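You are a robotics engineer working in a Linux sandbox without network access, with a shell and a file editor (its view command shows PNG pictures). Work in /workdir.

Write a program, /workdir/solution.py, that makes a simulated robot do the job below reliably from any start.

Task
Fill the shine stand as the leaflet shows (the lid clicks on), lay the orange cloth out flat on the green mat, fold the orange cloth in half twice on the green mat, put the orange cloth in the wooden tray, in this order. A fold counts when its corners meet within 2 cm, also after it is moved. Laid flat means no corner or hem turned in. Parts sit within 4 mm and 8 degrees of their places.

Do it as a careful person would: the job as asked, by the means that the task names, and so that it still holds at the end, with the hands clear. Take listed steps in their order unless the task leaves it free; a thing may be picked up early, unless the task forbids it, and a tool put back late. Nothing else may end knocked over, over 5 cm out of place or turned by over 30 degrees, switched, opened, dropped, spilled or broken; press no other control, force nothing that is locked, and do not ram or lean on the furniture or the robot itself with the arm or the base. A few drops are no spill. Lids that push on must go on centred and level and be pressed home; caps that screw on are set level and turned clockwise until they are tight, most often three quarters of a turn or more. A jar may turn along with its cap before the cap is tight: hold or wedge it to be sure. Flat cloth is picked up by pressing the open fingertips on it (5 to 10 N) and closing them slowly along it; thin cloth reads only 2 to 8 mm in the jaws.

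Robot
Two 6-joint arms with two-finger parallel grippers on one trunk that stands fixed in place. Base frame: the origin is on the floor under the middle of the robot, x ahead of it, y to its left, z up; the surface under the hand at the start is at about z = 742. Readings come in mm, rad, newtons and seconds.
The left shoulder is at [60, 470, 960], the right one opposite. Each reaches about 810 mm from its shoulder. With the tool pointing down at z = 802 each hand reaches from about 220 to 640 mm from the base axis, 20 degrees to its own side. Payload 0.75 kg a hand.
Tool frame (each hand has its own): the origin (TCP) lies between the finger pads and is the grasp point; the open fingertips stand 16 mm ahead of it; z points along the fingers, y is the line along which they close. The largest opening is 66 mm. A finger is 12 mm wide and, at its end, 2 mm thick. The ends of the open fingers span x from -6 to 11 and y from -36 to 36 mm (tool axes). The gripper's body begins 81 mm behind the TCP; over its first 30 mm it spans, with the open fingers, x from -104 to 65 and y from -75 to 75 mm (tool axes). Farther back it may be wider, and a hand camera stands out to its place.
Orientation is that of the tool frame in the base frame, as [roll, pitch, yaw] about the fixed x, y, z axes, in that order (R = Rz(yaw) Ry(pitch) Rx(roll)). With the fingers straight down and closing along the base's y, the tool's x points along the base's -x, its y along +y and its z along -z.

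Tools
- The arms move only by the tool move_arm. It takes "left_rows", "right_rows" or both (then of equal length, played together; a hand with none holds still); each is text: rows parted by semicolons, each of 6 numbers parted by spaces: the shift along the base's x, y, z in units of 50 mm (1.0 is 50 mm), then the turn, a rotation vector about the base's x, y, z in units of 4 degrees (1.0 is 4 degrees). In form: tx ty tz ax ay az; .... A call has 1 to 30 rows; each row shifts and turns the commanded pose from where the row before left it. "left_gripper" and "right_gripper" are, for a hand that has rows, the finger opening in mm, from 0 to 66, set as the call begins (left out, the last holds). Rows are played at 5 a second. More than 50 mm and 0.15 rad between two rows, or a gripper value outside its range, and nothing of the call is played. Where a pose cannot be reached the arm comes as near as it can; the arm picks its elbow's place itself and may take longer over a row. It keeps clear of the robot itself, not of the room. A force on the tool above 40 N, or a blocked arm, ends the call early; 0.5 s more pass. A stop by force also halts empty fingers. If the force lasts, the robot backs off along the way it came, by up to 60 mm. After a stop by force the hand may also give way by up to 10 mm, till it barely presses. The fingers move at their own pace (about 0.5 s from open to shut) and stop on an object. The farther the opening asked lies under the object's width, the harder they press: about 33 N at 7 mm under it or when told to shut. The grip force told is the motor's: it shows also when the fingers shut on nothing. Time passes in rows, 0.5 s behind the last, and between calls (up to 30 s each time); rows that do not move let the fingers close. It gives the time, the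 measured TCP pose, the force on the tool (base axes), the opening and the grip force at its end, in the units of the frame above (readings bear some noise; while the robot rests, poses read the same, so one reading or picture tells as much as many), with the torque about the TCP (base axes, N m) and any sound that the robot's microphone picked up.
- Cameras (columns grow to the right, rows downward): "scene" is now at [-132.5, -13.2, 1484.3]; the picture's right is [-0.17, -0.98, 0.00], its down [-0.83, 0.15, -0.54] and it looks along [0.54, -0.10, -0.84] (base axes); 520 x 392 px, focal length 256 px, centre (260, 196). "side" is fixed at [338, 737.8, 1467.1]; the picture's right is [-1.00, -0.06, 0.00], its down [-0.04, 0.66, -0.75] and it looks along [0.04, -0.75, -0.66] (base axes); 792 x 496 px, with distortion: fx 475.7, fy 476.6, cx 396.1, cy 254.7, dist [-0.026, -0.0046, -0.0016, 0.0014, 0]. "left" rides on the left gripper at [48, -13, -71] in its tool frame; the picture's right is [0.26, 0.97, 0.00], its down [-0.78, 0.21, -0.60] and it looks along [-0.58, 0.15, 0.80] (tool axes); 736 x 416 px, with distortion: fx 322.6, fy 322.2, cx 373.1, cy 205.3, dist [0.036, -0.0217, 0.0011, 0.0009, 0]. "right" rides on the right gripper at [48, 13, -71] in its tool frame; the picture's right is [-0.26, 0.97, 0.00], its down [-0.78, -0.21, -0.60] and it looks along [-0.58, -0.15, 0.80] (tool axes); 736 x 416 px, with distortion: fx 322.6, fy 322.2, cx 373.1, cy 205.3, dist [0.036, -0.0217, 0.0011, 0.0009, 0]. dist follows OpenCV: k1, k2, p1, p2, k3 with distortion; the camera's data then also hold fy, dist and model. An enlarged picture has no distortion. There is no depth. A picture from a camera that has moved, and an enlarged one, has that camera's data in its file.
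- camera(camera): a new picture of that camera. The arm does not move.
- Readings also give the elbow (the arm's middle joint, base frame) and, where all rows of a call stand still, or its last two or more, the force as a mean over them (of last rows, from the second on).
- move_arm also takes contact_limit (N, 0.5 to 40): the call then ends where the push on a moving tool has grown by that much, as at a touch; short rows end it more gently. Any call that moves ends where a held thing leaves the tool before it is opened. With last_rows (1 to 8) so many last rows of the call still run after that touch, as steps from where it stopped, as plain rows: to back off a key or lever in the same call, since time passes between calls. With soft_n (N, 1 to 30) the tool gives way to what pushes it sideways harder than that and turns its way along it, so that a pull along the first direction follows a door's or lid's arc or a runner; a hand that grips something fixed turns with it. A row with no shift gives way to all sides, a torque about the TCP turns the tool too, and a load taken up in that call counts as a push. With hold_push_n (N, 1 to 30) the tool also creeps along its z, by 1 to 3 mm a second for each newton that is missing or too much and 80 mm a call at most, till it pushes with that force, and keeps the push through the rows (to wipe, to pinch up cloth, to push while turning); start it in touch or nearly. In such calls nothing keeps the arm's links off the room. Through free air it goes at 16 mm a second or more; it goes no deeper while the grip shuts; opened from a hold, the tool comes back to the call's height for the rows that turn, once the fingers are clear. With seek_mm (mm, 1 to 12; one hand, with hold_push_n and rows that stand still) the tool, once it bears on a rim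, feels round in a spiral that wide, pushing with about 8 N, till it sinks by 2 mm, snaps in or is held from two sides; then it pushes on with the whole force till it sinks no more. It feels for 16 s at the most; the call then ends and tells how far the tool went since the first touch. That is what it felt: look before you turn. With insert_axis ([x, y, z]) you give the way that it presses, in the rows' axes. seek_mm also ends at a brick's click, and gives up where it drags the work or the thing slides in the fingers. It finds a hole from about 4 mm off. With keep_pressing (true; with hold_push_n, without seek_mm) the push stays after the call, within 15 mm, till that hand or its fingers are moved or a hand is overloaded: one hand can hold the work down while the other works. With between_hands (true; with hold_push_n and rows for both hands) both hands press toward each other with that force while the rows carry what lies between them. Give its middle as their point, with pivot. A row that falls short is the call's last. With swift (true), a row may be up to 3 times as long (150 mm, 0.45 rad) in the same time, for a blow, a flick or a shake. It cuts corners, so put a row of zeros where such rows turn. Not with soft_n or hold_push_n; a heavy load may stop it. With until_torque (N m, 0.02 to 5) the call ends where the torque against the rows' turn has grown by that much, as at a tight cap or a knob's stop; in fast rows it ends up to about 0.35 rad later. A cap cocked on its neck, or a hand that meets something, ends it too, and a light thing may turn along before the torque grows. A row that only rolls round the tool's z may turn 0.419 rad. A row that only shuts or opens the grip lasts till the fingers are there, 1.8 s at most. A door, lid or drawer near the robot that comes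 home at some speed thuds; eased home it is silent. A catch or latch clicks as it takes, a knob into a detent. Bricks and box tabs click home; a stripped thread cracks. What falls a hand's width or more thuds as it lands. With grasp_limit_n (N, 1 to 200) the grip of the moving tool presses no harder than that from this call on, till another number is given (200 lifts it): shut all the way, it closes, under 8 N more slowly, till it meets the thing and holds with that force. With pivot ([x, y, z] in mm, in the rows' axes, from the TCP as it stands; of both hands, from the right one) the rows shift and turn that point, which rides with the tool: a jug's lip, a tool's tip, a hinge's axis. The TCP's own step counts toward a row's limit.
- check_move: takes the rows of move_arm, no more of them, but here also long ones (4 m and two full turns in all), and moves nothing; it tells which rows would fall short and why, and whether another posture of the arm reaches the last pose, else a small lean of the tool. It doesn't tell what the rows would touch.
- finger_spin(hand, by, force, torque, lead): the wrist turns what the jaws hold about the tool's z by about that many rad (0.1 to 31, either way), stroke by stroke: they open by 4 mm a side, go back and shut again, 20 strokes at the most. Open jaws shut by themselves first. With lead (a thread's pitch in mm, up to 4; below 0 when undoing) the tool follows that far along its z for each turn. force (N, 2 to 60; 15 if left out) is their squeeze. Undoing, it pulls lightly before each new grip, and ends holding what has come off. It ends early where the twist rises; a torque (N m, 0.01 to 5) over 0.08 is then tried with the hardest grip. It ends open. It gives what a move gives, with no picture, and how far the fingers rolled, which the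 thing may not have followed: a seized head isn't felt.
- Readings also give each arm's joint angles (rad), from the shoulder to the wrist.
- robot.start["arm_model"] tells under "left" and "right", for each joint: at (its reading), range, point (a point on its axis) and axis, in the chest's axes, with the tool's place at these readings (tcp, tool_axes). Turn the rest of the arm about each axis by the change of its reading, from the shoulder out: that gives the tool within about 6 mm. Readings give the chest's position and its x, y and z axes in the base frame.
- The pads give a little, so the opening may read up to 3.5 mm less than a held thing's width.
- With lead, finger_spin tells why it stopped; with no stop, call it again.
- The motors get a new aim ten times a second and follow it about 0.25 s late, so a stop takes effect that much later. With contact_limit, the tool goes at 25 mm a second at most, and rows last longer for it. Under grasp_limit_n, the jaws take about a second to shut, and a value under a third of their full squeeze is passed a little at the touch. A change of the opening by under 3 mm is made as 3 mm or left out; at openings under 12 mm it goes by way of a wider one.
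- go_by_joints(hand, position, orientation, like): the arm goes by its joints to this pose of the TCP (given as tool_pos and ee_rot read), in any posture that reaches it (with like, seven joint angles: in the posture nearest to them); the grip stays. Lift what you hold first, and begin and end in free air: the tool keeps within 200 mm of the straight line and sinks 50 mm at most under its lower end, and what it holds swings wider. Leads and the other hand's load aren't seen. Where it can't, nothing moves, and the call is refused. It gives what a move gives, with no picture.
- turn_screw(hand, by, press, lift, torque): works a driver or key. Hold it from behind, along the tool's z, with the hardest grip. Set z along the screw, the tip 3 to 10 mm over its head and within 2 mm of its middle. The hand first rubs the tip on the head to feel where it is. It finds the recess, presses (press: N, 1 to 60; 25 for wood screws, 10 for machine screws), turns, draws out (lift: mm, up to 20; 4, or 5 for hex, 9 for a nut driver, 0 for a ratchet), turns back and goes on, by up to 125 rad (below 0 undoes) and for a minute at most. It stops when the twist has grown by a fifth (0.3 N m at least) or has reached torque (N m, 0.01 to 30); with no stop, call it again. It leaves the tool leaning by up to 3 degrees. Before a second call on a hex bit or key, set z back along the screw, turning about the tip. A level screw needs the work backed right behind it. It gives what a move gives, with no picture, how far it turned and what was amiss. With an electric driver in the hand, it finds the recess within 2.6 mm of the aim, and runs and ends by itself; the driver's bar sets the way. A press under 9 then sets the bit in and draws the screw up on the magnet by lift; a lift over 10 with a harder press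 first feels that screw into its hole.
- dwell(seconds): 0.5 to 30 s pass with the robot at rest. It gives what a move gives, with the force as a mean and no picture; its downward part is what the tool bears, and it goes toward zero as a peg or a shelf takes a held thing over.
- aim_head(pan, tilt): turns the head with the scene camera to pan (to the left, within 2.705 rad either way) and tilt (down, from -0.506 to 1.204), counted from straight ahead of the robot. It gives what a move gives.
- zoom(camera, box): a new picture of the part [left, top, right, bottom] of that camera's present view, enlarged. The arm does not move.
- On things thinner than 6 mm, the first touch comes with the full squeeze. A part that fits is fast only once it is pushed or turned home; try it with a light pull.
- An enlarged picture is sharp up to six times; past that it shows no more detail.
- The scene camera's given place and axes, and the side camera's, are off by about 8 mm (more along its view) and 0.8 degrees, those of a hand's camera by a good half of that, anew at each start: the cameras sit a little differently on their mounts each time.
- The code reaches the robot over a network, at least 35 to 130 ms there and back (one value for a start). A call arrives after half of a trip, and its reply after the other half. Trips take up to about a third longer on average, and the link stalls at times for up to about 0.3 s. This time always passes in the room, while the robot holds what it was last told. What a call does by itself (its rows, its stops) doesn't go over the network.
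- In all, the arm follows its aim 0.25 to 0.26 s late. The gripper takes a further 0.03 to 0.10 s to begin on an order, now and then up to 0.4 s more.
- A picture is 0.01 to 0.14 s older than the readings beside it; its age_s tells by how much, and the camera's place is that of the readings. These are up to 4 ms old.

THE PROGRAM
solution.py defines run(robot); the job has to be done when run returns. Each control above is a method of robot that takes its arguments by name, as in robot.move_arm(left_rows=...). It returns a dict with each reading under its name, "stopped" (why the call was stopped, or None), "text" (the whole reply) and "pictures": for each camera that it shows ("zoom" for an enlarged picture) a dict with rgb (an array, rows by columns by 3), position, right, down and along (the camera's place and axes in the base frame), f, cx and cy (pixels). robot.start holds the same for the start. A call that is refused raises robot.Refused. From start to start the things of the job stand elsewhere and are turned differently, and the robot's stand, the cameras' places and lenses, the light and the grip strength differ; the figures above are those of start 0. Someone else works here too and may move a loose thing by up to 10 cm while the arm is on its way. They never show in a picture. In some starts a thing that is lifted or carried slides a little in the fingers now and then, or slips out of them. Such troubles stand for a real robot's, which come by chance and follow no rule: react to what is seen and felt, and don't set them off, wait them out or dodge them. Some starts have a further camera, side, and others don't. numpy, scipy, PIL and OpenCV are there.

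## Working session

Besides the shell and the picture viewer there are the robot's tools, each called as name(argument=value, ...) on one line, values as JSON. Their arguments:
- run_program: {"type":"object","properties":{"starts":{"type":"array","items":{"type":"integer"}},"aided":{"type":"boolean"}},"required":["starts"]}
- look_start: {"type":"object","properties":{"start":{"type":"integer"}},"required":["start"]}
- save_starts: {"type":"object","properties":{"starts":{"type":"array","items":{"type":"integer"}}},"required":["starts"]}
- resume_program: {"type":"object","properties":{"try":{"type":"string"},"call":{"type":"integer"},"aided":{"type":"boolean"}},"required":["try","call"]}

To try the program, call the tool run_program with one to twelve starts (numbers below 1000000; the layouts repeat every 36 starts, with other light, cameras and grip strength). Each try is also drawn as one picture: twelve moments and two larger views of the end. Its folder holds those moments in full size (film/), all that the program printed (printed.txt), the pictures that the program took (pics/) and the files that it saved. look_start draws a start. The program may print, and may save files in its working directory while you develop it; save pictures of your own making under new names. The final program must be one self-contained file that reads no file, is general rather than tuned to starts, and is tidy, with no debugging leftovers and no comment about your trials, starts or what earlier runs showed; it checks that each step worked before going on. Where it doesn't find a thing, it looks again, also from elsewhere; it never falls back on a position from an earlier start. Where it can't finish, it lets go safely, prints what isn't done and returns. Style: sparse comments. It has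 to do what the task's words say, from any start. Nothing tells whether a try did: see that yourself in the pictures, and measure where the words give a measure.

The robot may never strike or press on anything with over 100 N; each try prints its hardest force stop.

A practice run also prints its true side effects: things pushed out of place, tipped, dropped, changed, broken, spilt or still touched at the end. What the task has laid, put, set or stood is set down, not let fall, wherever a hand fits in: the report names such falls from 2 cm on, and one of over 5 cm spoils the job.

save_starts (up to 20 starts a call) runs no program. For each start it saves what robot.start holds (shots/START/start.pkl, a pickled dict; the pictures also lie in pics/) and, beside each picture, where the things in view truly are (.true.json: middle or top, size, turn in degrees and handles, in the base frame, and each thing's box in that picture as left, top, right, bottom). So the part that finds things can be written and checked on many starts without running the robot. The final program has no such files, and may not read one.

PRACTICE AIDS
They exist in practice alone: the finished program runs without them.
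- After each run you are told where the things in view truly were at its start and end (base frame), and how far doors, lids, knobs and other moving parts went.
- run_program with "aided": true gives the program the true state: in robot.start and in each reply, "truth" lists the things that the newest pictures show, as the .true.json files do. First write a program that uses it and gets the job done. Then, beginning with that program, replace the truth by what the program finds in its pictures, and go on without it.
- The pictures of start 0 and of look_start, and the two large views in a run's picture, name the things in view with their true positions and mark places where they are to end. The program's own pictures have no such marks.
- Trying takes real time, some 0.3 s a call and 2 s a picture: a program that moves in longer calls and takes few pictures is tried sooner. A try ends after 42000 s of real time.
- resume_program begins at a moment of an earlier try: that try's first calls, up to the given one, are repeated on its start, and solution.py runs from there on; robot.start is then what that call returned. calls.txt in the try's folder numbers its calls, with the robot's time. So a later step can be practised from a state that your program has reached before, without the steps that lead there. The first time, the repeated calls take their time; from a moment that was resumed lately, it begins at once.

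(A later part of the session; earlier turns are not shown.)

```bash
cd /workdir && cat src/cloth.py
```

```text
from devlib import *
from calib import *
from clothvis import *
from things import *
from pair import *

# ---------------------------------------------------------------- handling the cloth

BITE, INSET = 36.0, 16.0  # how much cloth a pinch takes up, and how far from a corner it is made
HALF_FOLDED = np.array([148, 88, 0])  # half the sides of the cloth when it is folded once
HOLDING, PLEAT, TWO_LAYERS = 0.8, 1.7, 2.05  # least jaw readings with cloth between the fingers
SCOOP = 42.0  # the least slope at which the hand clears the mat
SKEW = 20.0  # degrees by which the left hand points past a fold, to keep its body off the stand
END_INSET = 32.0  # how far from the cloth's end the left hand takes the first fold
P = {}  # DEV


class Mishap(Trouble):
    """Something that a new attempt may put right."""


class Miss(Mishap):
    """A mishap that leaves the cloth's folds as they were."""


def hem_frame(a, b):
    """The frame between two points, with a on its +y side."""
    return Pose(at_height((a + b) / 2, MAT_Z), rot_z(heading(a - b) - np.pi / 2))


def touching(arm, tip, yaw):
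    axes = arm.easy_tool(tip + FINGERTIP[2] * UP, yaw).R
    return Pose(tip - axes @ FINGERTIP + 6 * abs(axes[2, 0]) * UP, axes)


def scooping(frame, spot, roll=0.0, opening=0.0, slope=SCOOP, yaw=0.0):
    """The hand pointing along the frame's y and down, with its lower fingertip at spot."""
    roll, slope, yaw = np.radians([roll, slope, yaw])
    axes = frame.R @ rot_z(yaw) @ rot([-np.pi / 2 - slope, 0, 0]) @ rot_z(np.pi + roll)
    return Pose(frame.apply(spot) - axes @ (FINGERTIP - [0, np.sign(axes[2, 1]) * opening / 2, 0]), axes)


class Hem:
    """An edge of the cloth between the two hands; the x of its frames points into the cloth."""

    def __init__(self, rig, span):
        self.rig, self.span = rig, span

    def at(self, frame, x, z, roll=0.0, wider=0.0):
        half = (self.span + wider) / 2
        return hands_at(self.rig.arms, frame, [[x, half, z], [x, -half, z]], np.radians(roll))

    def go(self, *stations, **options):
        go(self.rig, *stations, **options)

    def carry(self, frame, *places, **options):
        carry(self.rig, *(self.at(frame, *place) for place in places), **options)

    def release(self, frame):
        self.carry(frame, (28, 16.5, 35), step=8)
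        self.go(self.at(frame, 28, 16.5, 35), grip=44)
        self.go({arm: arm.aim.shifted(-35 * arm.aim.R[:, 2]) for arm in self.rig.arms}, step=12)
        self.leave(frame, 40)

    def leave(self, frame, x):
        self.go(self.at(frame, x, 70), self.at(frame, x, 150, wider=40), step=25)
        self.rig.park()


def go(rig, *stations, **options):
    for arm, pose in (place for station in stations for place in station.items()):
        if clearance(pose, rig.obstacles, hand_points(40)) < -3:
            raise Mishap("something is in the way of the %s hand" % arm.side)
        if not arm.reaches(pose, 1):
            raise Mishap("the %s hand does not reach that far" % arm.side)
    if not rig.move({arm: [station[arm] for station in stations] for arm in stations[0]}, **options):
        raise Mishap("a move was cut short")


def carry(rig, *stations, **options):
    go(rig, *stations, **options)
    if min(arm.opening for arm in stations[0]) < HOLDING:
        raise Mishap("the cloth slipped out of the fingers")


def raised(station, height):
    return {arm: arm.eased(pose.shifted(height * UP), 9) for arm, pose in station.items()}


def drag(rig, stations, force):
    """Draws the pressing fingertips along and takes them clear; how far the cloth got is for the eyes to tell."""
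    with suppress(Mishap):
        go(rig, *stations, push=-force * UP, rest=1)
    end = {arm: arm.aim for arm in stations[0]}
    go(rig, raised(end, 20), raised(end, 120), step=20)
    rig.park()


def let_go(rig):
    """Lowers any cloth that is held, opens the hands and takes them clear."""
    holding = [arm for arm in rig.arms if HOLDING < arm.opening < 13]
    if holding:
        room = min(arm.aim.apply(hand_points(40))[:, 2].min() for arm in holding) - MAT_Z
        rig.move({arm: [arm.eased(arm.aim.shifted(min(26 - room, 0) * UP))] for arm in holding}, step=15)
        rig.move({arm: [arm.aim] for arm in holding}, grip=40)
    for arm in rig.arms:
        if arm.aim.p[2] < MAT_Z + 160:
            back = arm.aim.shifted(-40 * arm.aim.R[:, 2])
            rig.move({arm: [arm.eased(back), arm.eased(back.shifted(100 * UP))]}, step=15)
    rig.park()


class Folding:
    def __init__(self, rig, mat):
        self.rig, self.mat = rig, mat
        self.left, self.right = rig.arms
        # Where the cloth lies for its second fold: within reach of both hands.
        self.crosswise = Pose([max(524, mat.p[0] - 60), mat.p[1] + 10 + 0.15 * (mat.p[0] - 495), MAT_Z])
        self.tray = None
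        self.leeway = 0.0  # for small flaws that outlast turning the cloth over
        self.sides = cycle((-1, 1))  # the hands take turns at catching an upper corner
        self.overhang = 0.0  # of the first fold's upper right corner, which hides the lower one

    def see(self, point=None, radius=330, height=2):
        return see_cloth(self.rig, self.mat, point, radius, height)

    def press(self, shape, station, force):
        """Sets the fingertips on the cloth, unless it has been moved."""
        rig = self.rig
        go(rig, raised(station, 16))
        rig.settle(raised(station, 14), 1.5, 3)
        if shape and not shape.still_in(rig.head_view(shape.centre, 260), self.mat):
            raise Miss("the cloth was moved")
        go(rig, station, step=5, free=False)
        go(rig, station, rows=2, push=-force * UP)

    def pinch(self, shape, station):
        self.press(shape, station, 7)
        go(self.rig, station, rows=2, push=-7 * UP, grip=0, grasp_limit_n=200)
        st(self.rig, 'shut', *station)  # DEV
        try:
            carry(self.rig, raised(station, 33), step=15)
        except Mishap:
            raise Miss("the pinch missed")
        finally: st(self.rig, 'lift', *station)  # DEV

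    def scoop(self, arm, fold, slope, depth, back=0):
        """Slips a finger under the pinned cloth's fold and grips its faces; the fold's y points into the cloth."""
        rig = self.rig

        def at(x, y, z):
            return {arm: scooping(fold, [x, y, z], 180 * (arm is self.left), 26, slope, SKEW * (arm is self.left))}

        go(rig, at(0, -10, 12), grip=26)
        rig.settle(at(0, -10, 9), 1.5, 2)
        go(rig, at(0, -7, 1.5), rows=2, free=False)
        self.dev(arm.side[0] + '0', fold, arm)  # DEV
        # Moving to and fro, the finger slides under the fold instead of pushing it along.
        strokes = [*zip((12, -12) * 4 + (0,), np.linspace(-4, depth, 9)), (0, depth), (0, depth - back)]
        go(rig, *(at(x, y, 1.5 + max(y, 0) / 20) for x, y in strokes), step=12, rest=1, free=False)
        self.dev(arm.side[0] + '1', fold, arm); snap(rig, 'h' + arm.side[0], fold.p, 90)  # DEV
        go(rig, {arm: arm.aim}, rows=2, grip=0, grasp_limit_n=200, free=False)
        self.dev(arm.side[0] + '2', fold, arm); snap(rig, 'g' + arm.side[0], fold.p, 90); st(rig, 'shut', arm)  # DEV
        if arm.opening < HOLDING:
            raise Miss("the fold was not caught")

    def attempt(self, step, shape):
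        for _ in range(3):
            try:
                return step(shape)
            except Miss as miss:
                print("Trying again:", miss)
                log('SAY', step.__name__, miss)  # DEV
                let_go(self.rig)
                shape = self.see()
        return step(shape)

    def take_corners(self, shape):
        """Pinches the two corners of the nearest short hem, or else the ends of the near edge."""
        corners = [corner for corner in shape.corners if corner.angle < 2.2 and corner.bluntness < 8]
        pairs = [(a, b) for a in corners for b in corners if 230 < (b.index - a.index) % len(shape.edge) < 335
                 and norm(a.p - b.p) > 170 and unit(a.p - b.p)[1] > 0.35]
        pair = min(pairs or [shape.extremes()[:2]], key=lambda pair: pair[0].p @ [1, -1, 0] + pair[1].p @ [1, 1, 0])
        width = CLOTH_WIDTH if pairs else min(CLOTH_WIDTH, norm(pair[0].p - pair[1].p))
        if not pairs: log('RESULT loose', round(width))  # DEV
        if width < 150:
            raise Miss("no two corners of the cloth are in sight")
        grips = {}
        for arm, corner, side in zip(self.rig.arms, pair, (1, -1)):
            frame = Pose(corner.p, rot_z(corner.inward + side * np.pi / 4))
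            twist = wrap(frame.yaw) + side * np.pi / 2 - arm.outward(corner.p)
            grips[arm] = max((hand_at(arm, frame @ Pose([BITE / 2 - 2, -side * INSET, 0], rot_z(turn)), 1.5 * UP, side)
                              for turn in np.clip(twist + np.arange(5) * 0.15, -2.9, 2.9) - twist),
                             key=lambda grip: min(clearance(grip, self.rig.obstacles, hand_points(40)), 12))
        go(self.rig, raised(grips, 110), grip=BITE + 4)
        self.pinch(shape, grips)
        return hem_frame(pair[0].p, pair[1].p), Hem(self.rig, width - 2 * INSET - 4)

    def over_hem(self, shape, x, opening):
        """Brings the hands over the near corners, x from the hem; returns the hem's frame and the hem."""
        left, right = (corner.p for corner in shape.extremes()[:2])
        frame, hem = hem_frame(left, right), Hem(self.rig, norm(left - right) - 2 * INSET)
        hem.go(hem.at(frame, x, 150, wider=60), hem.at(frame, x, 70, wider=10), grip=opening)
        return frame, hem

    def open_out(self, shape):
        """Turns the upper layer of a doubled cloth back by one corner, till the lower hem lies bare."""
        if np.diff(shape.box()[1]) < 0:
            shape = self.turn_back(shape)
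        side = next(self.sides)
        arm = self.left if side > 0 else self.right
        left, right = (corner.p for corner in shape.extremes()[:2])
        frame, half = hem_frame(left, right), norm(left - right) / 2

        def at(x, inset, z):
            return {arm: hand_at(arm, frame, [x, side * (half - inset) - 4, z], side)}

        go(self.rig, at(29, 20, 130), grip=BITE + 4)
        self.pinch(shape, at(29, 20, 3))
        carry(self.rig, at(70, 24, 90), step=15)
        lower = frame.local(self.see(shape.centre, 240).corner_toward(frame, (-1, side)).p)
        log('RESULT layers', arm.side, round(arm.opening, 1), I(lower - [0, side * half, 0]), I(true_corners(self)[:, 2] - MAT_Z)); snap(self.rig, 'p%d' % len(self.rig.robot.calls), shape.centre, 230)  # DEV
        if norm(lower - [0, side * half, 0]) > 35:
            carry(self.rig, at(26, 16, 22), step=15)
            raise Miss("both layers came up")
        carry(self.rig, at(130, 24, 140), at(195, 28, 150), at(170, 70, 90), at(140, 75, 30), step=20)
        let_go(self.rig)
        return self.see()

    def spread(self, shape):
        """Lifts the cloth by two corners and lays it down from the far end."""
        mat = self.mat
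        _, hem = self.take_corners(shape)
        # The farther the mat is from the left shoulder, the more the cloth is turned and shifted toward that.
        shoulder = self.left.shoulder + self.left.calibration[12:]
        remote, utmost = np.clip((norm((mat.p - shoulder)[:2]) - [720, 800]) / [70, 15], 0, 1)
        frame = mat @ Pose([max(-217 + 17 * remote - 4 * utmost, 250 - mat.p[0]), -8, 0], rot_z(0.13 * remote))
        start = frame @ Pose([0, 12 - 8 * remote + 12 * utmost, 0])
        aside = start.local(shoulder) - [0, hem.span / 2, 0]
        far = min(425 - 10 * remote, mat.p[0] + 205 - frame.p[0], aside[0] + np.sqrt(790 ** 2 - aside[1] ** 2))
        outermost = Pose([far, hem.span / 2, 0])
        start = start @ outermost.turned(0.07 * utmost) @ outermost.inverse()
        log('far', far)  # DEV
        hem.carry(start, (170, 200), (230, 352), (far, 348), step=30, rest=7)
        # The hands are on their way back when the hanging hem lands, so that it trails and cannot tuck under.
        hem.go(hem.at(start, min(far - 60, 340), 288), hem.at(frame, 100, 70), step=25)
        hem.carry(frame, (62, 40, 35), step=18)
        hem.release(frame @ Pose([10, 0, 0]))
        return self.see()

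    def smooth(self, shape):
        """Stretches the creases out of the near corners by opening the fingers on them."""
        frame, hem = self.over_hem(shape, 21, 31)
        self.press(shape, hem.at(frame, 21, 1.5), 6)
        hem.go(hem.at(frame, 18, 1.5), rows=2, push=-6 * UP, grip=42)
        hem.leave(frame, 18)
        return self.see()

    def uncurl(self, shape):
        """Sweeps a near corner that stands up outward, and bends its crease back by a pinch across it."""
        rig = self.rig
        for arm, corner, side in zip(rig.arms, shape.extremes(), (1, -1)):
            if P.get('uncurl'): corner.kink = 99 * (P['uncurl'] == side); corner.angle = 1.57  # DEV
            if corner.is_square():
                continue
            frame = Pose(corner.p, shape.box()[0].R @ rot_z(-side * np.pi / 4))
            inside, outside = ({arm: hand_at(arm, frame, [x, 0, 1.5], side)} for x in (38, 11))
            go(rig, raised(inside, 110), raised(inside, 15), grip=30)
            rig.settle(raised(inside, 11), 1.5, 3)
            go(rig, raised(inside, 3.5), raised(outside, 2.5), step=5, free=False)
            for opening in (None, 0, 36):
                go(rig, outside, rows=2, push=-7 * UP, grip=opening)
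            go(rig, raised(outside, 20), raised(outside, 120), step=20)
            rig.park()
            log('RESULT uncurl', arm.side)  # DEV
            return self.see()
        return shape

    def flatten(self, shape):
        for step in (self.smooth, self.smooth, self.uncurl, self.uncurl):
            if shape.area > 0.92 * CLOTH_WIDTH * CLOTH_LENGTH:
                shape = step(shape)
                if shape.is_flat():
                    return shape
        if not shape.is_flat(self.leeway):
            raise Mishap("the cloth does not lie flat")
        print("Going on, though a corner of the cloth does not lie quite flat.")
        return shape

    def lay_free_hem(self, frame, hem, curled=False):
        """Lifts the cloth and lays its hanging half down in front; returns where that hem lies."""
        hem.span -= 5
        hem.carry(frame, (110, 170), (130, 300), (120, 352), step=30)
        place = Pose([max(360, self.mat.p[0] - 140), min(-60, self.mat.p[1] + 40), MAT_Z], self.mat.R)
        hang, half = CLOTH_LENGTH - BITE, CLOTH_LENGTH / 2
        hem.carry(place, (-85, hang + 40), step=30, rest=5)
        # The hanging hem is brushed along the mat, so that it cannot tuck under; a curled one for longer.
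        if curled:
            hem.carry(place, (-85, hang + 8), (-60, hang), (20, hang - 8), step=12)
        start = [] if curled else [(-85, hang + 24)]
        hem.carry(place, *start, (33, hang - 25), (half + 8, hang - half + 12), step=25, rest=2)
        return place

    def turn_over(self, shape):
< truncated lines 305-354 >
...], 6)
        turned = self.see(goal.p, 230, 3)
        box, sides = turned.box()
        if sides.argmax() != np.abs(goal.R[:, 0]).argmax() or abs(box.yaw) > 0.25:
            raise Mishap("the cloth did not turn")
        return turned

    def turn(self, shape):
        """Turns the folded cloth till its hems lie to the right."""
        left, right = (corner.p for corner in shape.extremes()[:2])
        return self.swing(shape, Pose(left, rot_z(heading(right - left))) @ Pose(HALF_FOLDED), self.crosswise)

    def turn_back(self, shape):
        goal = Pose([self.mat.p[0] - 70, min(-60, self.mat.p[1] + 50), MAT_Z], rot_z(-np.pi / 2))
        return self.swing(shape, shape.box()[0], goal)

    def dev(self, name, frame, arm=None):  # DEV
        arm = arm or self.right; view = hand_view(self.rig, arm); cv2.imwrite('v_%s.png' % name, view.rgb[..., ::-1]); keep(name, view, frame, true_corners(self), arm.pose)  # DEV
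        log('TR', name, I(frame.local(true_corners(self))), 'tip', I(frame.local(arm.pose.apply(FINGERTIP))), 'lag', I(arm.aim.twist_to(arm.pose)[:3]), 'F', I(arm.force), [round(a.opening, 1) for a in self.rig.arms])  # DEV

    def pinching(self, frame, spot, tilt, roll=0.0):
        skew, roll, tilt = np.radians([SKEW, roll, tilt])
        return hand_at(self.left, frame @ Pose(spot, rot_z(skew)), np.zeros(3), 0, roll, tilt)

    def take_end(self, shape):
        """Lifts the near end by its fold, slips a finger under it and follows the edge to the corners."""
        rig, left, right = self.rig, self.left, self.right
        spine, near, far, _ = (corner.p for corner in shape.extremes())
        laid = Pose(near, rot_z(heading(far - near)))
        x = laid.local(spine)[0] + END_INSET
        fold = Pose(shape.edge_at(laid, x), laid.R @ rot_z(np.pi))
        span = laid.local(fold.p)[1] - 19
        pin = {right: scooping(laid, [x, span - 40, 3], slope=44)}
        if not rig.jump_near(right, scooping(laid, [x, 60, 90], slope=38), True):
            raise Miss("the wrist did not turn")
        go(rig, {left: self.pinching(laid, [x, span, 120], 25), **raised(pin, 50)}, grip={left: 26, right: 0})
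        self.press(shape, pin, 8)
        self.scoop(left, fold, np.interp(norm((fold.p - left.shoulder)[:2]), [660, 700], [56, 50]), 21, 9)
        span += 7
        carry(rig, {left: self.pinching(laid, [x, span - 16, 24], 40)}, step=8)
        self.dev('t0', laid)  # DEV
        go(rig, raised(pin, 15), {right: scooping(laid, [x, 55, 33], slope=44)}, step=12)
        top = laid.apply([x, span - 12, 52])
        carry(rig, {left: self.pinching(laid, laid.local(top), 42, 6)}, step=5)
        corner = Pose(self.see(near + [0, 50, 0], 130).corner_toward(laid, (-1, -1)).p, laid.R)
        x, y, _ = corner.local(top)
        snap(rig, 'up', near + [0, 50, 0], 130); log('TR up', I(corner.local(true_corners(self))), 'span', round(y), I(laid.local(corner.p)))  # DEV
        return (corner, y + 24, *self.trace(corner, x, y + 24))

    def trace(self, corner, held_x, span):
        """Follows the lifted edge to its corners and grips them; returns how far they stand out of the grip."""
        rig, left, right = self.rig, self.left, self.right
        x, y = 0.7 * (held_x - END_INSET), span - 44

        def tracing(x, y, z, yaw=-66, slope=38, roll=50):
            return scooping(corner, [x, y, z], roll, 66, slope, yaw)

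        go(rig, {right: tracing(-14, 10, 40, -45, 34, 5)}, {right: tracing(x - 20, y - 16, 22)}, grip=66, step=15)
        rig.settle({right: tracing(x - 16, y, 8)}, 2, 2)
        go(rig, {right: tracing(x + 32, y - 6, 8)}, step=8)
        self.dev('t1', corner); snap(rig, 'in', corner.p + [0, 70, 0], 130)  # DEV
        last = (28, 29, 6)
        go(rig, {left: self.pinching(corner, [held_x, span - 14, 44], 30, -5),
                 right: tracing(38, 34, 7, -55, 36, 0)}, step=5)
        self.dev('t2', corner)  # DEV
        go(rig, {left: self.pinching(corner, [held_x, span - 10, 34], 24, -12),
                 right: tracing(*last, 0, 40, 0)}, rows=12)
        self.dev('t3', corner)  # DEV
        go(rig, {right: scooping(corner, last, 0, 34, 40)}, rows=2, grip=0, grasp_limit_n=200)
        if right.opening < HOLDING:
            raise Miss("the corners were not caught")
        held = self.see(corner.p, 110, 21)
        ray = held.view.pose.p - at_height(held.corner_toward(corner, (-1, -1)).p, MAT_Z + 21)
        eye, ray = right.pose.local(held.view.pose.p), ray @ right.pose.R
        aside, _, deep = (eye - ray * eye[1] / ray[1] - FINGERTIP) * [1, 1, -1]
        true = (right.pose.local(true_corners(self))[[0, 3]] - FINGERTIP) * [1, 1, -1]  # DEV
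        log('TR held', I([aside, deep]), I(true), round(right.opening, 1)); note(self, 'held', held, corner)  # DEV
        if right.opening < TWO_LAYERS or aside + deep > 75 or deep < 4:
            raise Mishap("the corners did not come up together")
        return min(aside, 5 + 0.72 * aside), min(deep, 38)

    def fold_again(self, shape):
        """Turns the near half over onto the far one, like a page."""
        rig, left, right = self.rig, self.left, self.right
        if norm(shape.centre - self.crosswise.p) > 30:
            shape = self.swing(shape, shape.box()[0], self.crosswise)
        corner, span, aside, deep = self.take_end(shape)

        def both(frame, x, z, roll, spine=None):
            edge = rot_y(np.radians(roll))[:, 0]
            ahead = np.clip(frame.local(spine.p)[0] - 26, -30, 35) if spine else 0
            spot = 9 * edge + [x + ahead, span - deep - 10 * edge[0] ** 2, z]
            # The left wrist cannot roll as far as the right one.
            slope = np.interp(roll, [0, 30, 55, 90, 126, 144, 162, 172], [62, 41, 28, 20, 37, 53, 65, 70])
            angles = 180 - min(roll, 45 + roll / 2), 0, slope, 180 + SKEW * (roll == 0)
            return {left: left.unwound(left.eased(scooping(frame, spot, *angles), 13)),
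                    right: scooping(frame, [x, 0, z], roll, 0, SCOOP - 31 * edge[2] ** 2)}

        # The right wrist can roll right over only once it is bent forward again.
        lifted = both(corner @ Pose([0, 24, 0]), 20, 50, 0)
        lifted[right] = lifted[right].shifted(10 * corner.R[:, 1])
        carry(rig, {**lifted, right: right.straightened(lifted[right], -0.2)}, rows=12, free=False)
        if not rig.jump(right, right.straightened(lifted[right], 0.2)):
            raise Mishap("the wrist did not turn")
        snap(rig, 'sw1', corner.p + [0, 70, 0], 130); st(rig, 'sw1'); log('TR sw1', I(corner.local(true_corners(self))))  # DEV
        carry(rig, lifted, rows=12, free=False)
        start = Pose([max(self.mat.p[0] - 260, 264), corner.p[1] + 20, MAT_Z], corner.R)
        carry(rig, both(start, 55, 80, 30), both(start, 0, 105, 55), step=12, rest=1)
        laid = self.see(start.apply([170, 60, 0]), 170, 3)
        goal, spine = (Pose(far_corner(laid.edge, corner, side), corner.R) for side in (-1, 1))
        note(self, 'apex', laid, goal); g0, s0 = goal, spine  # DEV
        offset, radius = Pose([-15 - 0.4 * aside, 18 + 0.3 * deep + 0.9 * self.overhang, 0]), 150 - aside
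        arc = [(-radius * (1 + 0.96 * np.cos(angle)), 0.88 * radius * np.sin(angle) + 8, np.degrees(angle))
               for angle in np.linspace(0.4, 0.9, 6) * np.pi]
        carry(rig, *(both(goal @ offset, *point, spine) for point in arc), step=15, rest=2)
        # The lower half is drawn along a little.
        goal = corner_under_hand(rig, right, self.mat, goal @ Pose([-19, -6, 0]))
        spine = corner_under_hand(rig, left, self.mat, spine @ Pose([4, -4, 0]))
        log('TR drift', I(g0.local(goal.p)[:2]), I(g0.local([s0.p, spine.p])[:, :2])); snap(rig, 'lowh', goal.apply([-60, 70, 0]), 150); log('TR low', I(goal.local(true_corners(self)))); self.place = goal  # DEV
        place = goal @ offset
        carry(rig, both(place, -3, 20, 172, spine), step=8)
        go(rig, {left: left.aim}, grip=22)
        way_out = -24 * left.aim.R[:, 2], [-20, 14, 110]
        go(rig, *({left: left.unwound(left.aim.shifted(shift))} for shift in way_out), step=12)
        rig.park(left)
        rig.settle({right: scooping(place, [0, 0, 14], 175)}, 1.0, 3)
        self.dev('set', goal)  # DEV
        go(rig, {right: scooping(place, [0, 0, 14], 175, 14)}, grip=14)
        go(rig, {right: scooping(place, [0, -deep - 16, 16], 175, 14)}, step=6)
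        self.dev('out', goal)  # DEV
        go(rig, {right: right.aim.shifted(110 * UP)})
        rig.park()
        shape = self.see(goal.apply([-75, 85, 0]), 170, 6)
        log('is_folded2', I(shape.box()[1]), round(shape.area / shape.box()[1].prod(), 2), int(shape.creases(25)), int(shape.creases(35)), I(goal.local(shape.extremes()[2].p)))  # DEV
        if not shape.is_folded_twice():
            note(self, 'bad2', shape, self.mat)  # DEV
            raise Trouble("the corners of the second fold do not meet")
        return shape

    def pat(self, shape):
        """Presses the four corners down onto each other."""
        frame = Pose(shape.extremes()[2].p, shape.box()[0].R @ rot_z(0.75 * np.pi))
        station = {self.right: hand_at(self.right, frame, [30, 0, 5], -1)}
        go(self.rig, raised(station, 110), raised(station, 26), grip=34)
        self.press(shape, station, 8)
        go(self.rig, raised(station, 20), raised(station, 110), step=15)
        self.rig.park()
        return self.see(shape.centre, 170, 6)

    def fold(self):
        """Lays the cloth flat and folds it twice, starting afresh where a step goes wrong."""
        steps = [self.spread, self.flatten, self.fold_once, self.turn, self.fold_again, self.pat]
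        step = None
        for round_ in range(7):
            if round_ < P.get('round', 0): continue  # DEV
            self.leeway = 6.0 * (round_ >= 2)
            try:
                shape = self.see()
                if step in steps[-2:] and shape.is_folded_twice():
                    return
                # Turned over twice, the cloth has had each hem hanging free, and lies on the same face again.
                turns = [self.turn_over] * 2 * (round_ in (2, 4, 6))
                if round_ and shape.is_doubled():
                    turns = [self.open_out, self.turn_over]
                for step in turns + steps:
                    if P.get('fail') == step.__name__: P['fail'] = None; raise Mishap('forced')  # DEV
                    shape = self.attempt(step, shape)
                    report(self, step.__name__, shape)  # DEV
                return
            except Mishap as mishap:
                print("Laying the cloth out again:", mishap)
                log('SAY', step.__name__, mishap)  # DEV
                let_go(self.rig)
        raise Trouble("the cloth could not be folded neatly")

    def find_tray(self):
        """Where the tray stands now; its frame is turned least from the base's axes."""
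        middle = self.mat.apply([0, -350, 0])
        for view, radius in zip(outlooks(self.rig, middle, 260), (260, 420, 420)):
            fits = [TRAY.refine([view], self.tray)] if self.tray else []
            pose, support = max(fits + [TRAY.search(view, middle, (radius, radius))], key=lambda fit: fit[1])
            log('tray', round(support, 2), pose and self.mat.local(pose.p))  # DEV
            if support > TRAY.enough:
                self.tray = pose
                return Pose(at_height(pose.p, MAT_Z), rot_z(wrap(pose.yaw, np.pi / 2)))
        raise Mishap("the wooden tray was not found")

    def slide(self, shape, start, goal):
        """Slides the folded cloth from pose to pose under the open fingers."""
        rig, right = self.rig, self.right

        def on(part):
            return {right: hand_at(right, start.moved(part * start.twist_to(goal)), [-10, 0, 5], -1)}

        go(rig, raised(on(0), 120), grip=60)
        self.press(shape, on(0), 7)
        drag(rig, [on(part) for part in np.linspace(0, 1, 21)[1:]], 7)

    def face_tray(self, shape):
        """Turns the folded cloth till its last fold faces the tray."""
        tray = self.find_tray()
        x = np.clip(tray.p[0], 410, max(460, self.mat.p[0] - 90))
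        goal = Pose([x, min(-45, self.mat.p[1] + 120), MAT_Z], self.mat.R @ rot_z(np.pi / 2))
        box, sides = shape.box()
        self.slide(shape, box.turned(np.pi / 2 * (sides[0] > sides[1])), goal)
        turned = self.see(goal.p, 170, 6)
        box, sides = turned.box()
        if sides[0] < sides[1] or not -0.55 < box.yaw < 0.35:
            raise Miss("the cloth did not turn")
        return turned

    def stow(self, shape):
        """Pins the folded cloth, slips a finger under its last fold, and draws it into the tray by that."""
        rig, left, right = self.rig, self.left, self.right
        tray, box = self.find_tray(), shape.box()[0]
        spine = Pose(shape.edge_at(box.turned(np.pi), 0), box.R)

        def at(frame, y, z, slope, opening=0.0):
            return {right: scooping(frame, [0, y, z], 0, opening, slope)}

        pin = {left: touching(left, spine.apply([0, 64, 6]), left.outward(spine.p) + 1.2)}
        go(rig, {**raised(pin, 110), **at(spine, -30, 110, 50, 26)}, grip={left: 0, right: 26})
        self.press(shape, pin, 8)
        self.scoop(right, spine, 38, 19)
        go(rig, raised(pin, 20), raised(pin, 120), step=20)
        rig.park(left)
        carry(rig, at(spine, 10, 30, 45), at(tray, 160, 50, 55), step=12)
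        tray = self.find_tray()
        carry(rig, at(tray, 80, 50, 60), at(tray, 0, 36, 68), step=12)
        snap(rig, 'h2', tray.apply([0, 80, 0]), 150); log('TR tow', spread(true_corners(self), 2), I(tray.local(true_corners(self))))  # DEV
        carry(rig, at(tray, -42, 20, 74), at(tray, -50, 9, 75), step=8)
        go(rig, at(tray, -62, 9, 75, 22), grip=22)
        go(rig, at(tray, -74, 32, 82, 22), at(tray, -60, 130, 90), step=15)
        rig.park()
        return tray

    def put_away(self):
        for _ in range(3):
            try:
                shape = self.attempt(self.face_tray, self.see(None, 280, 6))
                report(self, 'face', shape)  # DEV
                tray = self.attempt(self.stow, shape)
            except Mishap as mishap:
                print("Trying again:", mishap)
                log('SAY stow', mishap)  # DEV
                let_go(self.rig)
                continue
            for _ in range(3):
                stowed = see_cloth_in_tray(self.rig, tray, shape)
                if stowed is None or box_distance(tray.local(stowed.centre), TRAY.half, 0) > -45:
                    break
                report(self, 'stow', stowed); log('in tray', round(box_distance(tray.local(stowed.edge), TRAY.half, 0).max()), I(stowed.box()[1]))  # DEV
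                if box_distance(tray.local(stowed.edge), TRAY.half, 0).max() < -2:
                    return
                self.slide(None, *(Pose(p + 6 * UP, tray.R @ rot_z(np.pi / 2)) for p in (stowed.centre, tray.p)))
        raise Trouble("the cloth does not lie in the tray")
```

```bash
cd /workdir && ls runs | tail -5 && d=$(ls -d runs/167_* | head -1) && ls $d && tail -30 $d/printed.txt | cut -c1-400 && grep -n "^ *23[5-9]\|^ *24[0-2]" $d/calls.txt | cut -c1-500
```

```text
163_start1018
164_start1018
165_start1018
166_start1018
167_start1018
calls.txt
film
film.png
log.txt
pics
printed.txt
solution.py
235:235 327.3 s move_arm
236:236 328.3 s move_arm
237:237 330.5 s move_arm
238:238 331.4 s move_arm
239:239 337.2 s move_arm
240:240 339.4 s move_arm
241:241 340.2 s go_by_joints
242:242 342.8 s move_arm
```

```bash
cd /workdir && cat src/core.py
```

```text
import copy
from contextlib import suppress
from itertools import cycle, product

import cv2
import numpy as np
from scipy import ndimage
from scipy.optimize import least_squares
from scipy.spatial.transform import Rotation

# ---------------------------------------------------------------- geometry (mm, rad)

UP = np.array([0.0, 0.0, 1.0])
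TOOL_DOWN = np.diag([-1.0, 1.0, -1.0])
POSE_SCALE = np.array([1, 1, 1, 0.003, 0.003, 0.003])
MAT_Z = 742.0
TABLE_Z = MAT_Z - 2


def rot(vector):
    return cv2.Rodrigues(np.asarray(vector, float))[0]


def rotvec(matrix):
    return Rotation.from_matrix(matrix).as_rotvec()


def rot_y(angle):
    c, s = np.cos(angle), np.sin(angle)
    return np.array([[c, 0, s], [0, 1, 0], [-s, 0, c]])


def rot_z(angle):
    c, s = np.cos(angle), np.sin(angle)
    return np.array([[c, -s, 0], [s, c, 0], [0, 0, 1]])


def norm(vector):
    return np.linalg.norm(vector, axis=-1)


def unit(vector):
    vector = np.asarray(vector, float)
    return vector / (norm(vector)[..., None] + 1e-12)


def wrap(angle, period=2 * np.pi):
    return (angle + period / 2) % period - period / 2


def heading(vector):
    return np.arctan2(vector[1], vector[0])


def towards(angle):
    return np.array([np.cos(angle), np.sin(angle), 0.0])


def at_height(point, z):
    return np.array([point[0], point[1], z], float)


def meet_level(origin, rays, z):
    return origin + rays * ((z - origin[2]) / np.minimum(rays[..., 2], -0.02))[..., None]


def segment(a, b, count):
    """Points along a line, and its direction at each."""
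    a, b = np.array(a, float), np.array(b, float)
    steps = (np.arange(count)[:, None] + 0.5) / count
    return a + steps * (b - a), np.tile(unit(b - a), (count, 1))


def join(curves):
    return [np.concatenate(column) for column in zip(*curves)]


def rectangle(centre, half_x, half_y, count, trim=0.0):
    signs = np.array([[1, 1, 0], [-1, 1, 0], [-1, -1, 0], [1, -1, 0]])
    corners = centre + signs * [half_x, half_y, 0]
    return join(segment(a + trim * unit(b - a), b - trim * unit(b - a), count)
                for a, b in zip(corners, np.roll(corners, -1, 0)))


def circle(centre, radius, count):
    a = np.arange(count) * 2 * np.pi / count
    return (centre + radius * np.c_[np.cos(a), np.sin(a), 0 * a],
            np.c_[-np.sin(a), np.cos(a), 0 * a])


def box_distance(points, half, radius):
    """Signed distance in the plane from a rectangle that is grown by radius."""
    out = np.abs(points[..., :2]) - half
    return norm(np.maximum(out, 0)) + np.minimum(out.max(-1), 0) - radius


class Pose:
    def __init__(self, position, axes=None):
        self.p = np.array(position, float)
        self.R = np.eye(3) if axes is None else axes

    def __matmul__(self, other):
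        return Pose(self.apply(other.p), self.R @ other.R)

    def apply(self, points):
        return np.asarray(points, float) @ self.R.T + self.p

    def local(self, points):
        return (np.asarray(points, float) - self.p) @ self.R

    def inverse(self):
        return Pose(-self.p @ self.R, self.R.T)

    def shifted(self, shift):
        return Pose(self.p + shift, self.R)

    def turned(self, angle):
        return Pose(self.p, self.R @ rot_z(angle))

    def moved(self, twist):
        return Pose(self.p + twist[:3], rot(twist[3:6]) @ self.R)

    def twist_to(self, other):
        return np.r_[other.p - self.p, rotvec(other.R @ self.R.T)]

    @property
    def yaw(self):
        return heading(self.R[:, 1]) - np.pi / 2


class Trouble(Exception):
    """A step that could not be done."""


# ---------------------------------------------------------------- pictures

MAT_TINT = np.array([0.607, 1.0, 0.819])  # the mat's red, green and blue in a picture without a cast


class View:
    """A picture with the camera that took it."""

    def __init__(self, picture, gains=(1, 1, 1)):
        self.gains = gains
        self.rgb = picture["rgb"] * np.float32(gains)
        u, _, v = np.linalg.svd(np.c_[picture["right"], picture["down"], picture["along"]])
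        self.pose = Pose(picture["position"], u @ v)
        self.focal = np.array([picture["f"], picture.get("fy", picture["f"])])
        self.centre = np.array([picture["cx"], picture["cy"]]) - 0.5
        self.dist = np.array(picture.get("dist", np.zeros(5)), float)
        self.size = np.array(self.rgb.shape[1::-1])
        self.hidden = np.zeros(self.rgb.shape[:2], np.uint8)

    def placed(self, pose):
        view = copy.copy(self)
        view.pose = pose
        return view

    def moved(self, twist):
        return self.placed(self.pose.moved(twist))

    def project(self, points):
        local = self.pose.local(points)
        depth = np.maximum(local[..., 2], 1e-3)
        x, y = local[..., 0] / depth, local[..., 1] / depth
        if self.dist.any():
            k1, k2, p1, p2, k3 = self.dist
            r = np.minimum(x * x + y * y, 2.2)
            gain = 1 + r * (k1 + r * (k2 + r * k3))
            a, b = np.clip(x, -2, 2), np.clip(y, -2, 2)
            x = x * gain + 2 * p1 * a * b + p2 * (r + 2 * a * a)
            y = y * gain + p1 * (r + 2 * b * b) + 2 * p2 * a * b
        return np.stack([x, y], -1) * self.focal + self.centre

    def rays(self, pixels):
        flat = (np.asarray(pixels, float) - self.centre) / self.focal
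        if self.dist.any():
            flat = cv2.undistortPoints(flat.reshape(-1, 1, 2), np.eye(3), self.dist).reshape(flat.shape)
        return np.concatenate([flat, np.ones(flat.shape[:-1] + (1,))], -1) @ self.pose.R.T

    def on_level(self, pixels, z):
        return meet_level(self.pose.p, self.rays(pixels), z)

    def inside(self, pixels, margin=0):
        return ((pixels >= margin) & (pixels <= self.size - 1 - margin)).all(-1)

    def scale(self, points):
        """Pixels to the millimetre."""
        return self.focal[0] / np.maximum(self.pose.local(points)[..., 2], 1.0)

    def across(self, points, tangents):
        """Pixels of points on a curve, and the curve's normals in the picture."""
        pixels = self.project(points)
        along = unit(self.project(points + 0.2 * tangents) - pixels)
        return pixels, np.c_[-along[:, 1], along[:, 0]]


def sample(image, pixels):
    shape = pixels.shape[:-1]
    grid = np.clip(pixels, -9999, 9999).reshape(-1, shape[-1], 2).astype(np.float32)
    values = cv2.remap(image, grid[..., 0], grid[..., 1], cv2.INTER_LINEAR, borderMode=cv2.BORDER_REPLICATE)
    return values.reshape(shape + image.shape[2:])


def blur(image, sigma):
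    return cv2.GaussianBlur(image.astype(np.float32), (0, 0), sigma)


def disc(radius):
    return cv2.getStructuringElement(cv2.MORPH_ELLIPSE, (2 * int(radius) + 1,) * 2)


def profiles(image, pixels, normals, offsets, spread=(0,)):
    """The image across a curve at each of its pixels, averaged a little along it."""
    along = np.c_[normals[:, 1], -normals[:, 0]][:, None]
    lines = pixels[:, None] + offsets[:, None] * normals[:, None]
    return np.mean([sample(image, lines + step * along) for step in spread], 0)


def peaks(scores, offsets):
    """Offset and height of the highest peak in each row."""
    best = np.clip(scores.argmax(1), 1, len(offsets) - 2)
    a, b, c = (scores[np.arange(len(scores)), best + k] for k in (-1, 0, 1))
    part = np.clip(0.5 * (a - c) / np.minimum(a - 2 * b + c, -1e-9), -1, 1)
    return offsets[best] + part * (offsets[1] - offsets[0]), np.where((b >= a) & (b >= c), b, 0)


def greenness(rgb):
    smooth = blur(rgb, 0.7) + 6
    red, green, blue = np.moveaxis(smooth, -1, 0)
    return (green - red - 2 * np.maximum(blue - 1.15 * green, 0)) / (green + red)


def white_balance(rgb):
    """The gains that give the greenest part of a picture the mat's own tint."""
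    green = blur(greenness(rgb), 2)
    colour = np.median(rgb[green > np.percentile(green, 99.5) - 0.05], 0) + 8
    return np.clip(MAT_TINT * colour[1] / colour, 0.65, 1.5)


def largest_blob(mask):
    count, labels, stats, _ = cv2.connectedComponentsWithStats(mask.astype(np.uint8))
    if count < 2:
        return np.zeros(mask.shape, np.uint8)
    return (labels == 1 + stats[1:, cv2.CC_STAT_AREA].argmax()).astype(np.uint8)


def outline(mask):
    contours = cv2.findContours(mask.astype(np.uint8), cv2.RETR_EXTERNAL, cv2.CHAIN_APPROX_NONE)[0]
    return max(contours, key=cv2.contourArea)[:, 0].astype(float)


def solve(residuals, start, scale, **options):
    """Robust least squares with steps sized by scale."""
    scale = np.asarray(scale, float)

    def jacobian(x):
        here = residuals(x)
        return np.array([(residuals(x + step) - here) / step.sum() for step in np.diag(scale * 0.1)]).T

    options = {"loss": "soft_l1", "max_nfev": 25, "xtol": 1e-4, "ftol": 1e-5, **options}
    return least_squares(residuals, start, jacobian, x_scale=scale, **options)


# ---------------------------------------------------------------- arms

UPPER_ARM, ELBOW_OFFSET, FOREARM, HAND = 305.85, 0.196, 300.0, 200.0
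STIFFNESS = np.array([300e3, 300e3, 220e3, 100e3, 100e3, 30e3])  # N mm / rad
FINGERTIP = np.array([3.0, 0.0, 16.0])
# Calibration: joint zeros, camera shift and turn on its mount, shift of the shoulder.
CALIBRATION_SPREAD = np.array([0.025, 0.01, 0.01, 0.05, 0.04, 0.05, 4, 4, 4, 0.008, 0.008, 0.008, 14, 14, 2.5])


class Arm:
    def __init__(self, side, start):
        self.side = side
        model = start["arm_model"][side]
        self.shoulder = np.round(np.add(model["point"][1], start["chest position"]))
        self.sense = np.sign(model["axis"][0][2])
        self.limits = np.delete(model["range"], 2, 0)
        self.calibration, self.gains = np.zeros(15), None
        # How far each joint's command has to lead it while it turns backward, and forward.
        self.lead = np.array([[-3, -26, -23, -4, -5, -8], [3, -4, 0, 4, 5, 8]]) / 1000
        self.drift = np.zeros(6)
        self.push = np.zeros(3)
        self.read(start)
        self.mount_as_read = self.reading.inverse() @ View(start["pictures"][side]).pose
        self.command = self.reading
        self.aim = self.pose

    def read(self, reply):
        axes = Rotation.from_euler("xyz", reply[self.side + "_ee_rot"]).as_matrix()
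        self.reading = Pose(reply[self.side + "_tool_pos"], axes)
        self.cocked = reply[self.side + "_joint angles"][5] < 0  # the wrist is bent back
        self.joints = self.inverse(self.reading)
        self.opening = reply[self.side + "_opening"]
        self.force = np.array(reply.get(self.side + "_mean force", reply[self.side + "_force"]))

    def chain(self, q):
        """Tool pose, and a point and the direction of each joint's axis."""
        waist = rot_z(self.sense * q[0])
        elbow = self.shoulder + waist @ rot_y(q[1] + ELBOW_OFFSET) @ UP * UPPER_ARM
        forearm = waist @ rot_y(q[1] + q[2]) @ rot_z(self.sense * q[3])
        wrist = elbow + forearm[:, 2] * FOREARM
        axes = forearm @ rot_y(q[4]) @ rot_z(self.sense * q[5])
        points = [self.shoulder, self.shoulder, elbow, wrist, wrist, wrist]
        directions = [self.sense * UP, waist[:, 1], waist[:, 1], self.sense * forearm[:, 2],
                      forearm[:, 1], self.sense * axes[:, 2]]
        return Pose(wrist + axes[:, 2] * HAND, axes), np.array(points), np.array(directions)

    def forward(self, q):
        return self.chain(q)[0]

    def inverse(self, pose):
        wrist = pose.p - pose.R[:, 2] * HAND - self.shoulder
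        span = min(norm(wrist), UPPER_ARM + FOREARM - 0.01)
        lift = np.arccos((span ** 2 + UPPER_ARM ** 2 - FOREARM ** 2) / (2 * span * UPPER_ARM))
        bend = np.arccos((span ** 2 - UPPER_ARM ** 2 - FOREARM ** 2) / (2 * UPPER_ARM * FOREARM))
        q0 = heading(wrist)
        q1 = np.arctan2(norm(wrist[:2]), wrist[2]) - lift - ELBOW_OFFSET
        q2 = bend + ELBOW_OFFSET
        m = (rot_z(q0) @ rot_y(q1 + q2)).T @ pose.R
        q3, q4, q5 = heading(m[:, 2]), np.arccos(np.clip(m[2, 2], -1, 1)), np.arctan2(m[2, 1], -m[2, 0])
        if self.cocked:
            q3, q4, q5 = wrap(q3 + np.pi), -q4, wrap(q5 + np.pi)
        return np.array([self.sense * q0, q1, q2, self.sense * q3, q4, self.sense * q5])

    def true_pose(self, q, calibration):
        return self.forward(q + calibration[:6]).shifted(calibration[12:])

    def mount(self, calibration):
        return self.mount_as_read.moved(calibration[6:12])

    def camera(self, q, calibration):
        return self.true_pose(q, calibration) @ self.mount(calibration)

    @property
    def pose(self):
        return self.true_pose(self.joints, self.calibration)

    def joints_for(self, pose):
        return self.inverse(pose.shifted(-self.calibration[12:])) - self.calibration[:6]

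    def reaches(self, pose, margin=12.0):
        wrist = pose.p - pose.R[:, 2] * HAND - self.calibration[12:]
        return norm(wrist - self.shoulder) < UPPER_ARM + FOREARM - margin

    def overreach(self, wrists, ways):
        """By about how many mm the wrist's places, with the tool along ways, lie beyond easy reach."""
        wrists = wrists - self.shoulder - self.calibration[12:]
        span, out = norm(wrists), unit(wrists * [1, 1, 0])
        lift = np.arccos(np.minimum(span / (UPPER_ARM + FOREARM), 1))
        pitch = np.arccos(wrists[..., 2] / span)
        forearm = out * np.sin(pitch + lift)[..., None] + UP * np.cos(pitch + lift)[..., None]
        bend = np.arccos(np.clip((forearm * ways).sum(-1), -1, 1))
        return np.max([0 * span, span - UPPER_ARM - FOREARM + 17, 200 * (0.2 - bend),
                       150 * (pitch - lift - ELBOW_OFFSET - self.calibration[1] - self.limits[1, 1] + 0.04)], 0)

    def can_take(self, pose):
        q = self.joints_for(pose)
        return (self.reaches(pose) and q[4] > 0.25
                and (q > self.limits[:, 0] + 0.08).all() and (q < self.limits[:, 1] - 0.08).all())

    def outward(self, point):
        return heading(np.asarray(point) - self.shoulder)

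    def tool(self, point, yaw, lean=0.0):
        """The tool at point, turned by yaw, its fingers leaning away from the shoulder."""
        out = self.outward(point)
        return Pose(point, rot_z(out) @ rot_y(-lean) @ rot_z(yaw - out) @ TOOL_DOWN)

    @property
    def home(self):
        return self.tool(self.shoulder + [230, 0, 70], 0.0)

    def eased(self, pose, margin=14.0):
        """The pose, leaning further where the arm would not reach it or the wrist not bend so far."""
        lean = rot(0.03 * np.cross(towards(self.outward(pose.p)), UP))
        for _ in range(50):
            if self.reaches(pose, margin) and self.joints_for(pose)[4] < self.limits[4, 1] - 0.08:
                break
            pose = Pose(pose.p, lean @ pose.R)
        return pose

    def unwound(self, pose):
        """The pose, rolled back where the last joint would come to its end."""
        roll = self.joints[5] + wrap(self.joints_for(pose)[5] - self.joints[5])
        excess = roll - np.clip(roll, *(self.limits[5] + [0.07, -0.07]))
        return pose.turned(-self.sense * excess)

    def easy_tool(self, point, yaw, lean=0.0):
        return self.eased(self.tool(point, yaw, lean), 25)

    def straightened(self, pose, bend):
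        """The pose, swung about the fingertips till the wrist is bent by just that much."""
        tip = pose.apply(FINGERTIP)
        line, long = tip - self.shoulder - self.calibration[12:], FOREARM + HAND + FINGERTIP[2]
        steeper = np.arccos((norm(line) ** 2 + long ** 2 - UPPER_ARM ** 2) / (2 * norm(line) * long))
        way = rot((steeper + bend * FOREARM / long) * unit(np.cross(UP, line))) @ unit(line)
        axes = rot(unit(np.cross(pose.R[:, 2], way)) * np.arccos(pose.R[:, 2] @ way)) @ pose.R
        return Pose(tip - axes @ FINGERTIP, axes)

    def give(self, pose):
        """How far each joint yields to a force at the tool."""
        _, points, directions = self.chain(self.joints_for(pose))
        return np.cross(directions, pose.p - points) / STIFFNESS[:, None]

    def straining(self, pose, force):
        """The pose to aim at so as to push with force while held at pose."""
        return self.true_pose(self.joints_for(pose) + self.give(pose) @ force, self.calibration)

    def row(self, pose, push):
        """The next row, allowing for the sag, friction and give of the joints."""
        q, levers = self.joints_for(pose), self.give(pose)
        change = q - self.joints_for(self.aim) + levers @ (push - self.push)
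        self.drift = np.clip(self.drift + change / 0.0015, -1, 1)
        backward, forward = self.lead[0] - [0, 0.02 * (np.sin(q[1]) - 0.2), 0, 0, 0, 0], self.lead[1]
        lead = backward + (forward - backward) * (self.drift + 1) / 2
        twist = self.command.twist_to(self.forward(q + lead + levers @ push))
        twist /= max(1, norm(twist[:3]) / 49.5, norm(twist[3:]) / 0.148)
        self.command, self.aim, self.push = self.command.moved(twist), pose, push
        return " ".join("%.5f" % v for v in np.r_[twist[:3] / 50, np.degrees(twist[3:]) / 4])

    def learn(self):
        """Adapts the leads to what a move in free air fell short by."""
        miss = np.clip(self.joints_for(self.aim) - self.joints, -0.008, 0.008)
        self.lead += 0.45 * miss * np.array([self.drift < -0.7, self.drift > 0.7])

    def aim_anew(self):
        """Lets the next move begin where the tool really is."""
        self.aim, self.drift = self.pose, np.zeros(6)

    def restart(self, command):
        self.aim_anew()
        self.command, self.push = command, np.zeros(3)

    def line(self, start, goal, count):
        """Poses along a straight line; the tool turns the way that the wrist allows."""
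        def split(pose):
            swing = np.cross(-UP, pose.R[:, 2])
            swing = unit(swing) * np.arccos(np.clip(-pose.R[2, 2], -1, 1))
            out = self.outward(pose.p)
            return np.r_[pose.p, swing, out + wrap(Pose(pose.p, rot(-swing) @ pose.R).yaw - out)]

        a, b = split(start), split(goal)
        if abs(wrap(b[6] - a[6])) < 1:
            b[6] = a[6] + wrap(b[6] - a[6])
        count = max(count, int(np.ceil(norm((b - a)[3:]) / 0.125)))
        return [Pose(v[:3], rot(v[3:6]) @ rot_z(v[6]) @ TOOL_DOWN) for v in np.linspace(a, b, count + 1)[1:]]


class Rig:
    """The robot, in a frame in which the mat lies level."""

    def __init__(self, robot):
        self.robot = robot
        self.left, self.right = self.arms = [Arm(side, robot.start) for side in ("left", "right")]
        self.head, self.obstacles = None, []
        self.reply = robot.start
        self.snaps = 0

    def take(self, reply):
        self.reply = reply
        self.snaps += any(line.startswith("heard") and ("snap" in line or "click" in line)
                          for line in reply["text"].splitlines())
        for arm in self.arms:
            arm.read(reply)
        return reply

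    def play(self, paths, grip=None, push=None, free=True, **options):
        """Plays equally long lists of poses; each hand's push (N) goes over to push on the way."""
        count = len(next(iter(paths.values())))
        pushes = {arm: np.linspace(arm.push, np.zeros(3) if push is None else push, count + 1)[1:] for arm in paths}
        for first in range(0, count, 30):
            call = dict(options)
            for arm, poses in paths.items():
                rows = map(arm.row, poses[first:first + 30], pushes[arm][first:first + 30])
                call[arm.side + "_rows"] = ";".join(rows)
                if grip is not None:
                    call[arm.side + "_gripper"] = float(grip[arm] if isinstance(grip, dict) else grip)
            reply = self.take(self.robot.move_arm(**call))
            if reply["stopped"] or "out of reach" in reply["text"]:
                for arm in paths:
                    self.jump(arm, arm.pose.shifted(2 * UP), arm.cocked)
                return False
        if free and push is None:
            for arm in paths:
                arm.learn()
        return True

    def move(self, routes, step=40.0, rows=1, rest=0, **options):
        """Moves each hand through its list of poses in straight lines, step mm a row."""
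        paths = {arm: [arm.aim] for arm in routes}
        for goals in zip(*routes.values()):
            legs = [(arm, paths[arm][-1], goal) for arm, goal in zip(routes, goals)]
            count = max(len(arm.line(a, b, max(rows, int(np.ceil(norm(b.p - a.p) / step))))) for arm, a, b in legs)
            for arm, a, b in legs:
                paths[arm] += arm.line(a, b, count)
        return self.play({arm: path[1:] + path[-1:] * rest for arm, path in paths.items()}, **options)

    def settle(self, goals, tolerance=1.0, tries=4):
        """Corrects the hands in free air until they are at their goals."""
        for _ in range(tries):
            off = [arm for arm, goal in goals.items()
                   if norm(arm.pose.twist_to(goal) * [1, 1, 0.5, 50, 50, 20]) > tolerance]
            if not off:
                break
            for arm in off:
                arm.aim_anew()
            self.move({arm: [goals[arm]] for arm in off}, step=10, rest=1)

    def jump(self, arm, pose, cocked=False):
        """An absolute move, after which the commanded pose is known."""
        arm.cocked = cocked
        q = arm.joints_for(pose) + arm.lead.mean(0)
        command = arm.forward(q)
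        try:
            done = not self.take(self.robot.go_by_joints(
                hand=arm.side, position=command.p.tolist(), like=np.insert(q, 2, 0).tolist(),
                orientation=Rotation.from_matrix(command.R).as_euler("xyz").tolist()))["stopped"]
        except self.robot.Refused:
            done = False
            arm.read(self.reply)
        arm.restart(command if done else arm.reading)
        return done

    def jump_near(self, arm, pose, cocked=False):
        shifts = [0, 0, 0], [0, -30, 40], [30, -60, 80], [-40, 0, 100]
        return any(self.jump(arm, pose.shifted(shift), cocked) for shift in shifts)

    def park(self, *arms):
        for arm in arms or self.arms:
            if arm.cocked or abs(arm.joints[3] + arm.joints[5]) > 2.8:
                self.jump_near(arm, arm.home)
        self.move({arm: [arm.home] for arm in arms or self.arms})

    def head_view(self, point, radius):
        """An enlarged picture from the head that reaches radius mm to each side of point."""
        size = self.head.size
        half = np.minimum(radius * self.head.scale(point) * size / size[0], size / 2)
        centre = np.clip(self.head.project(point), half, size - half)
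        box = [float(v) for v in np.r_[centre - half, centre + half]]
        picture = self.robot.zoom(camera="scene", box=box)["pictures"]["zoom"]
        return View(picture, self.head.gains).placed(self.head.pose)
```

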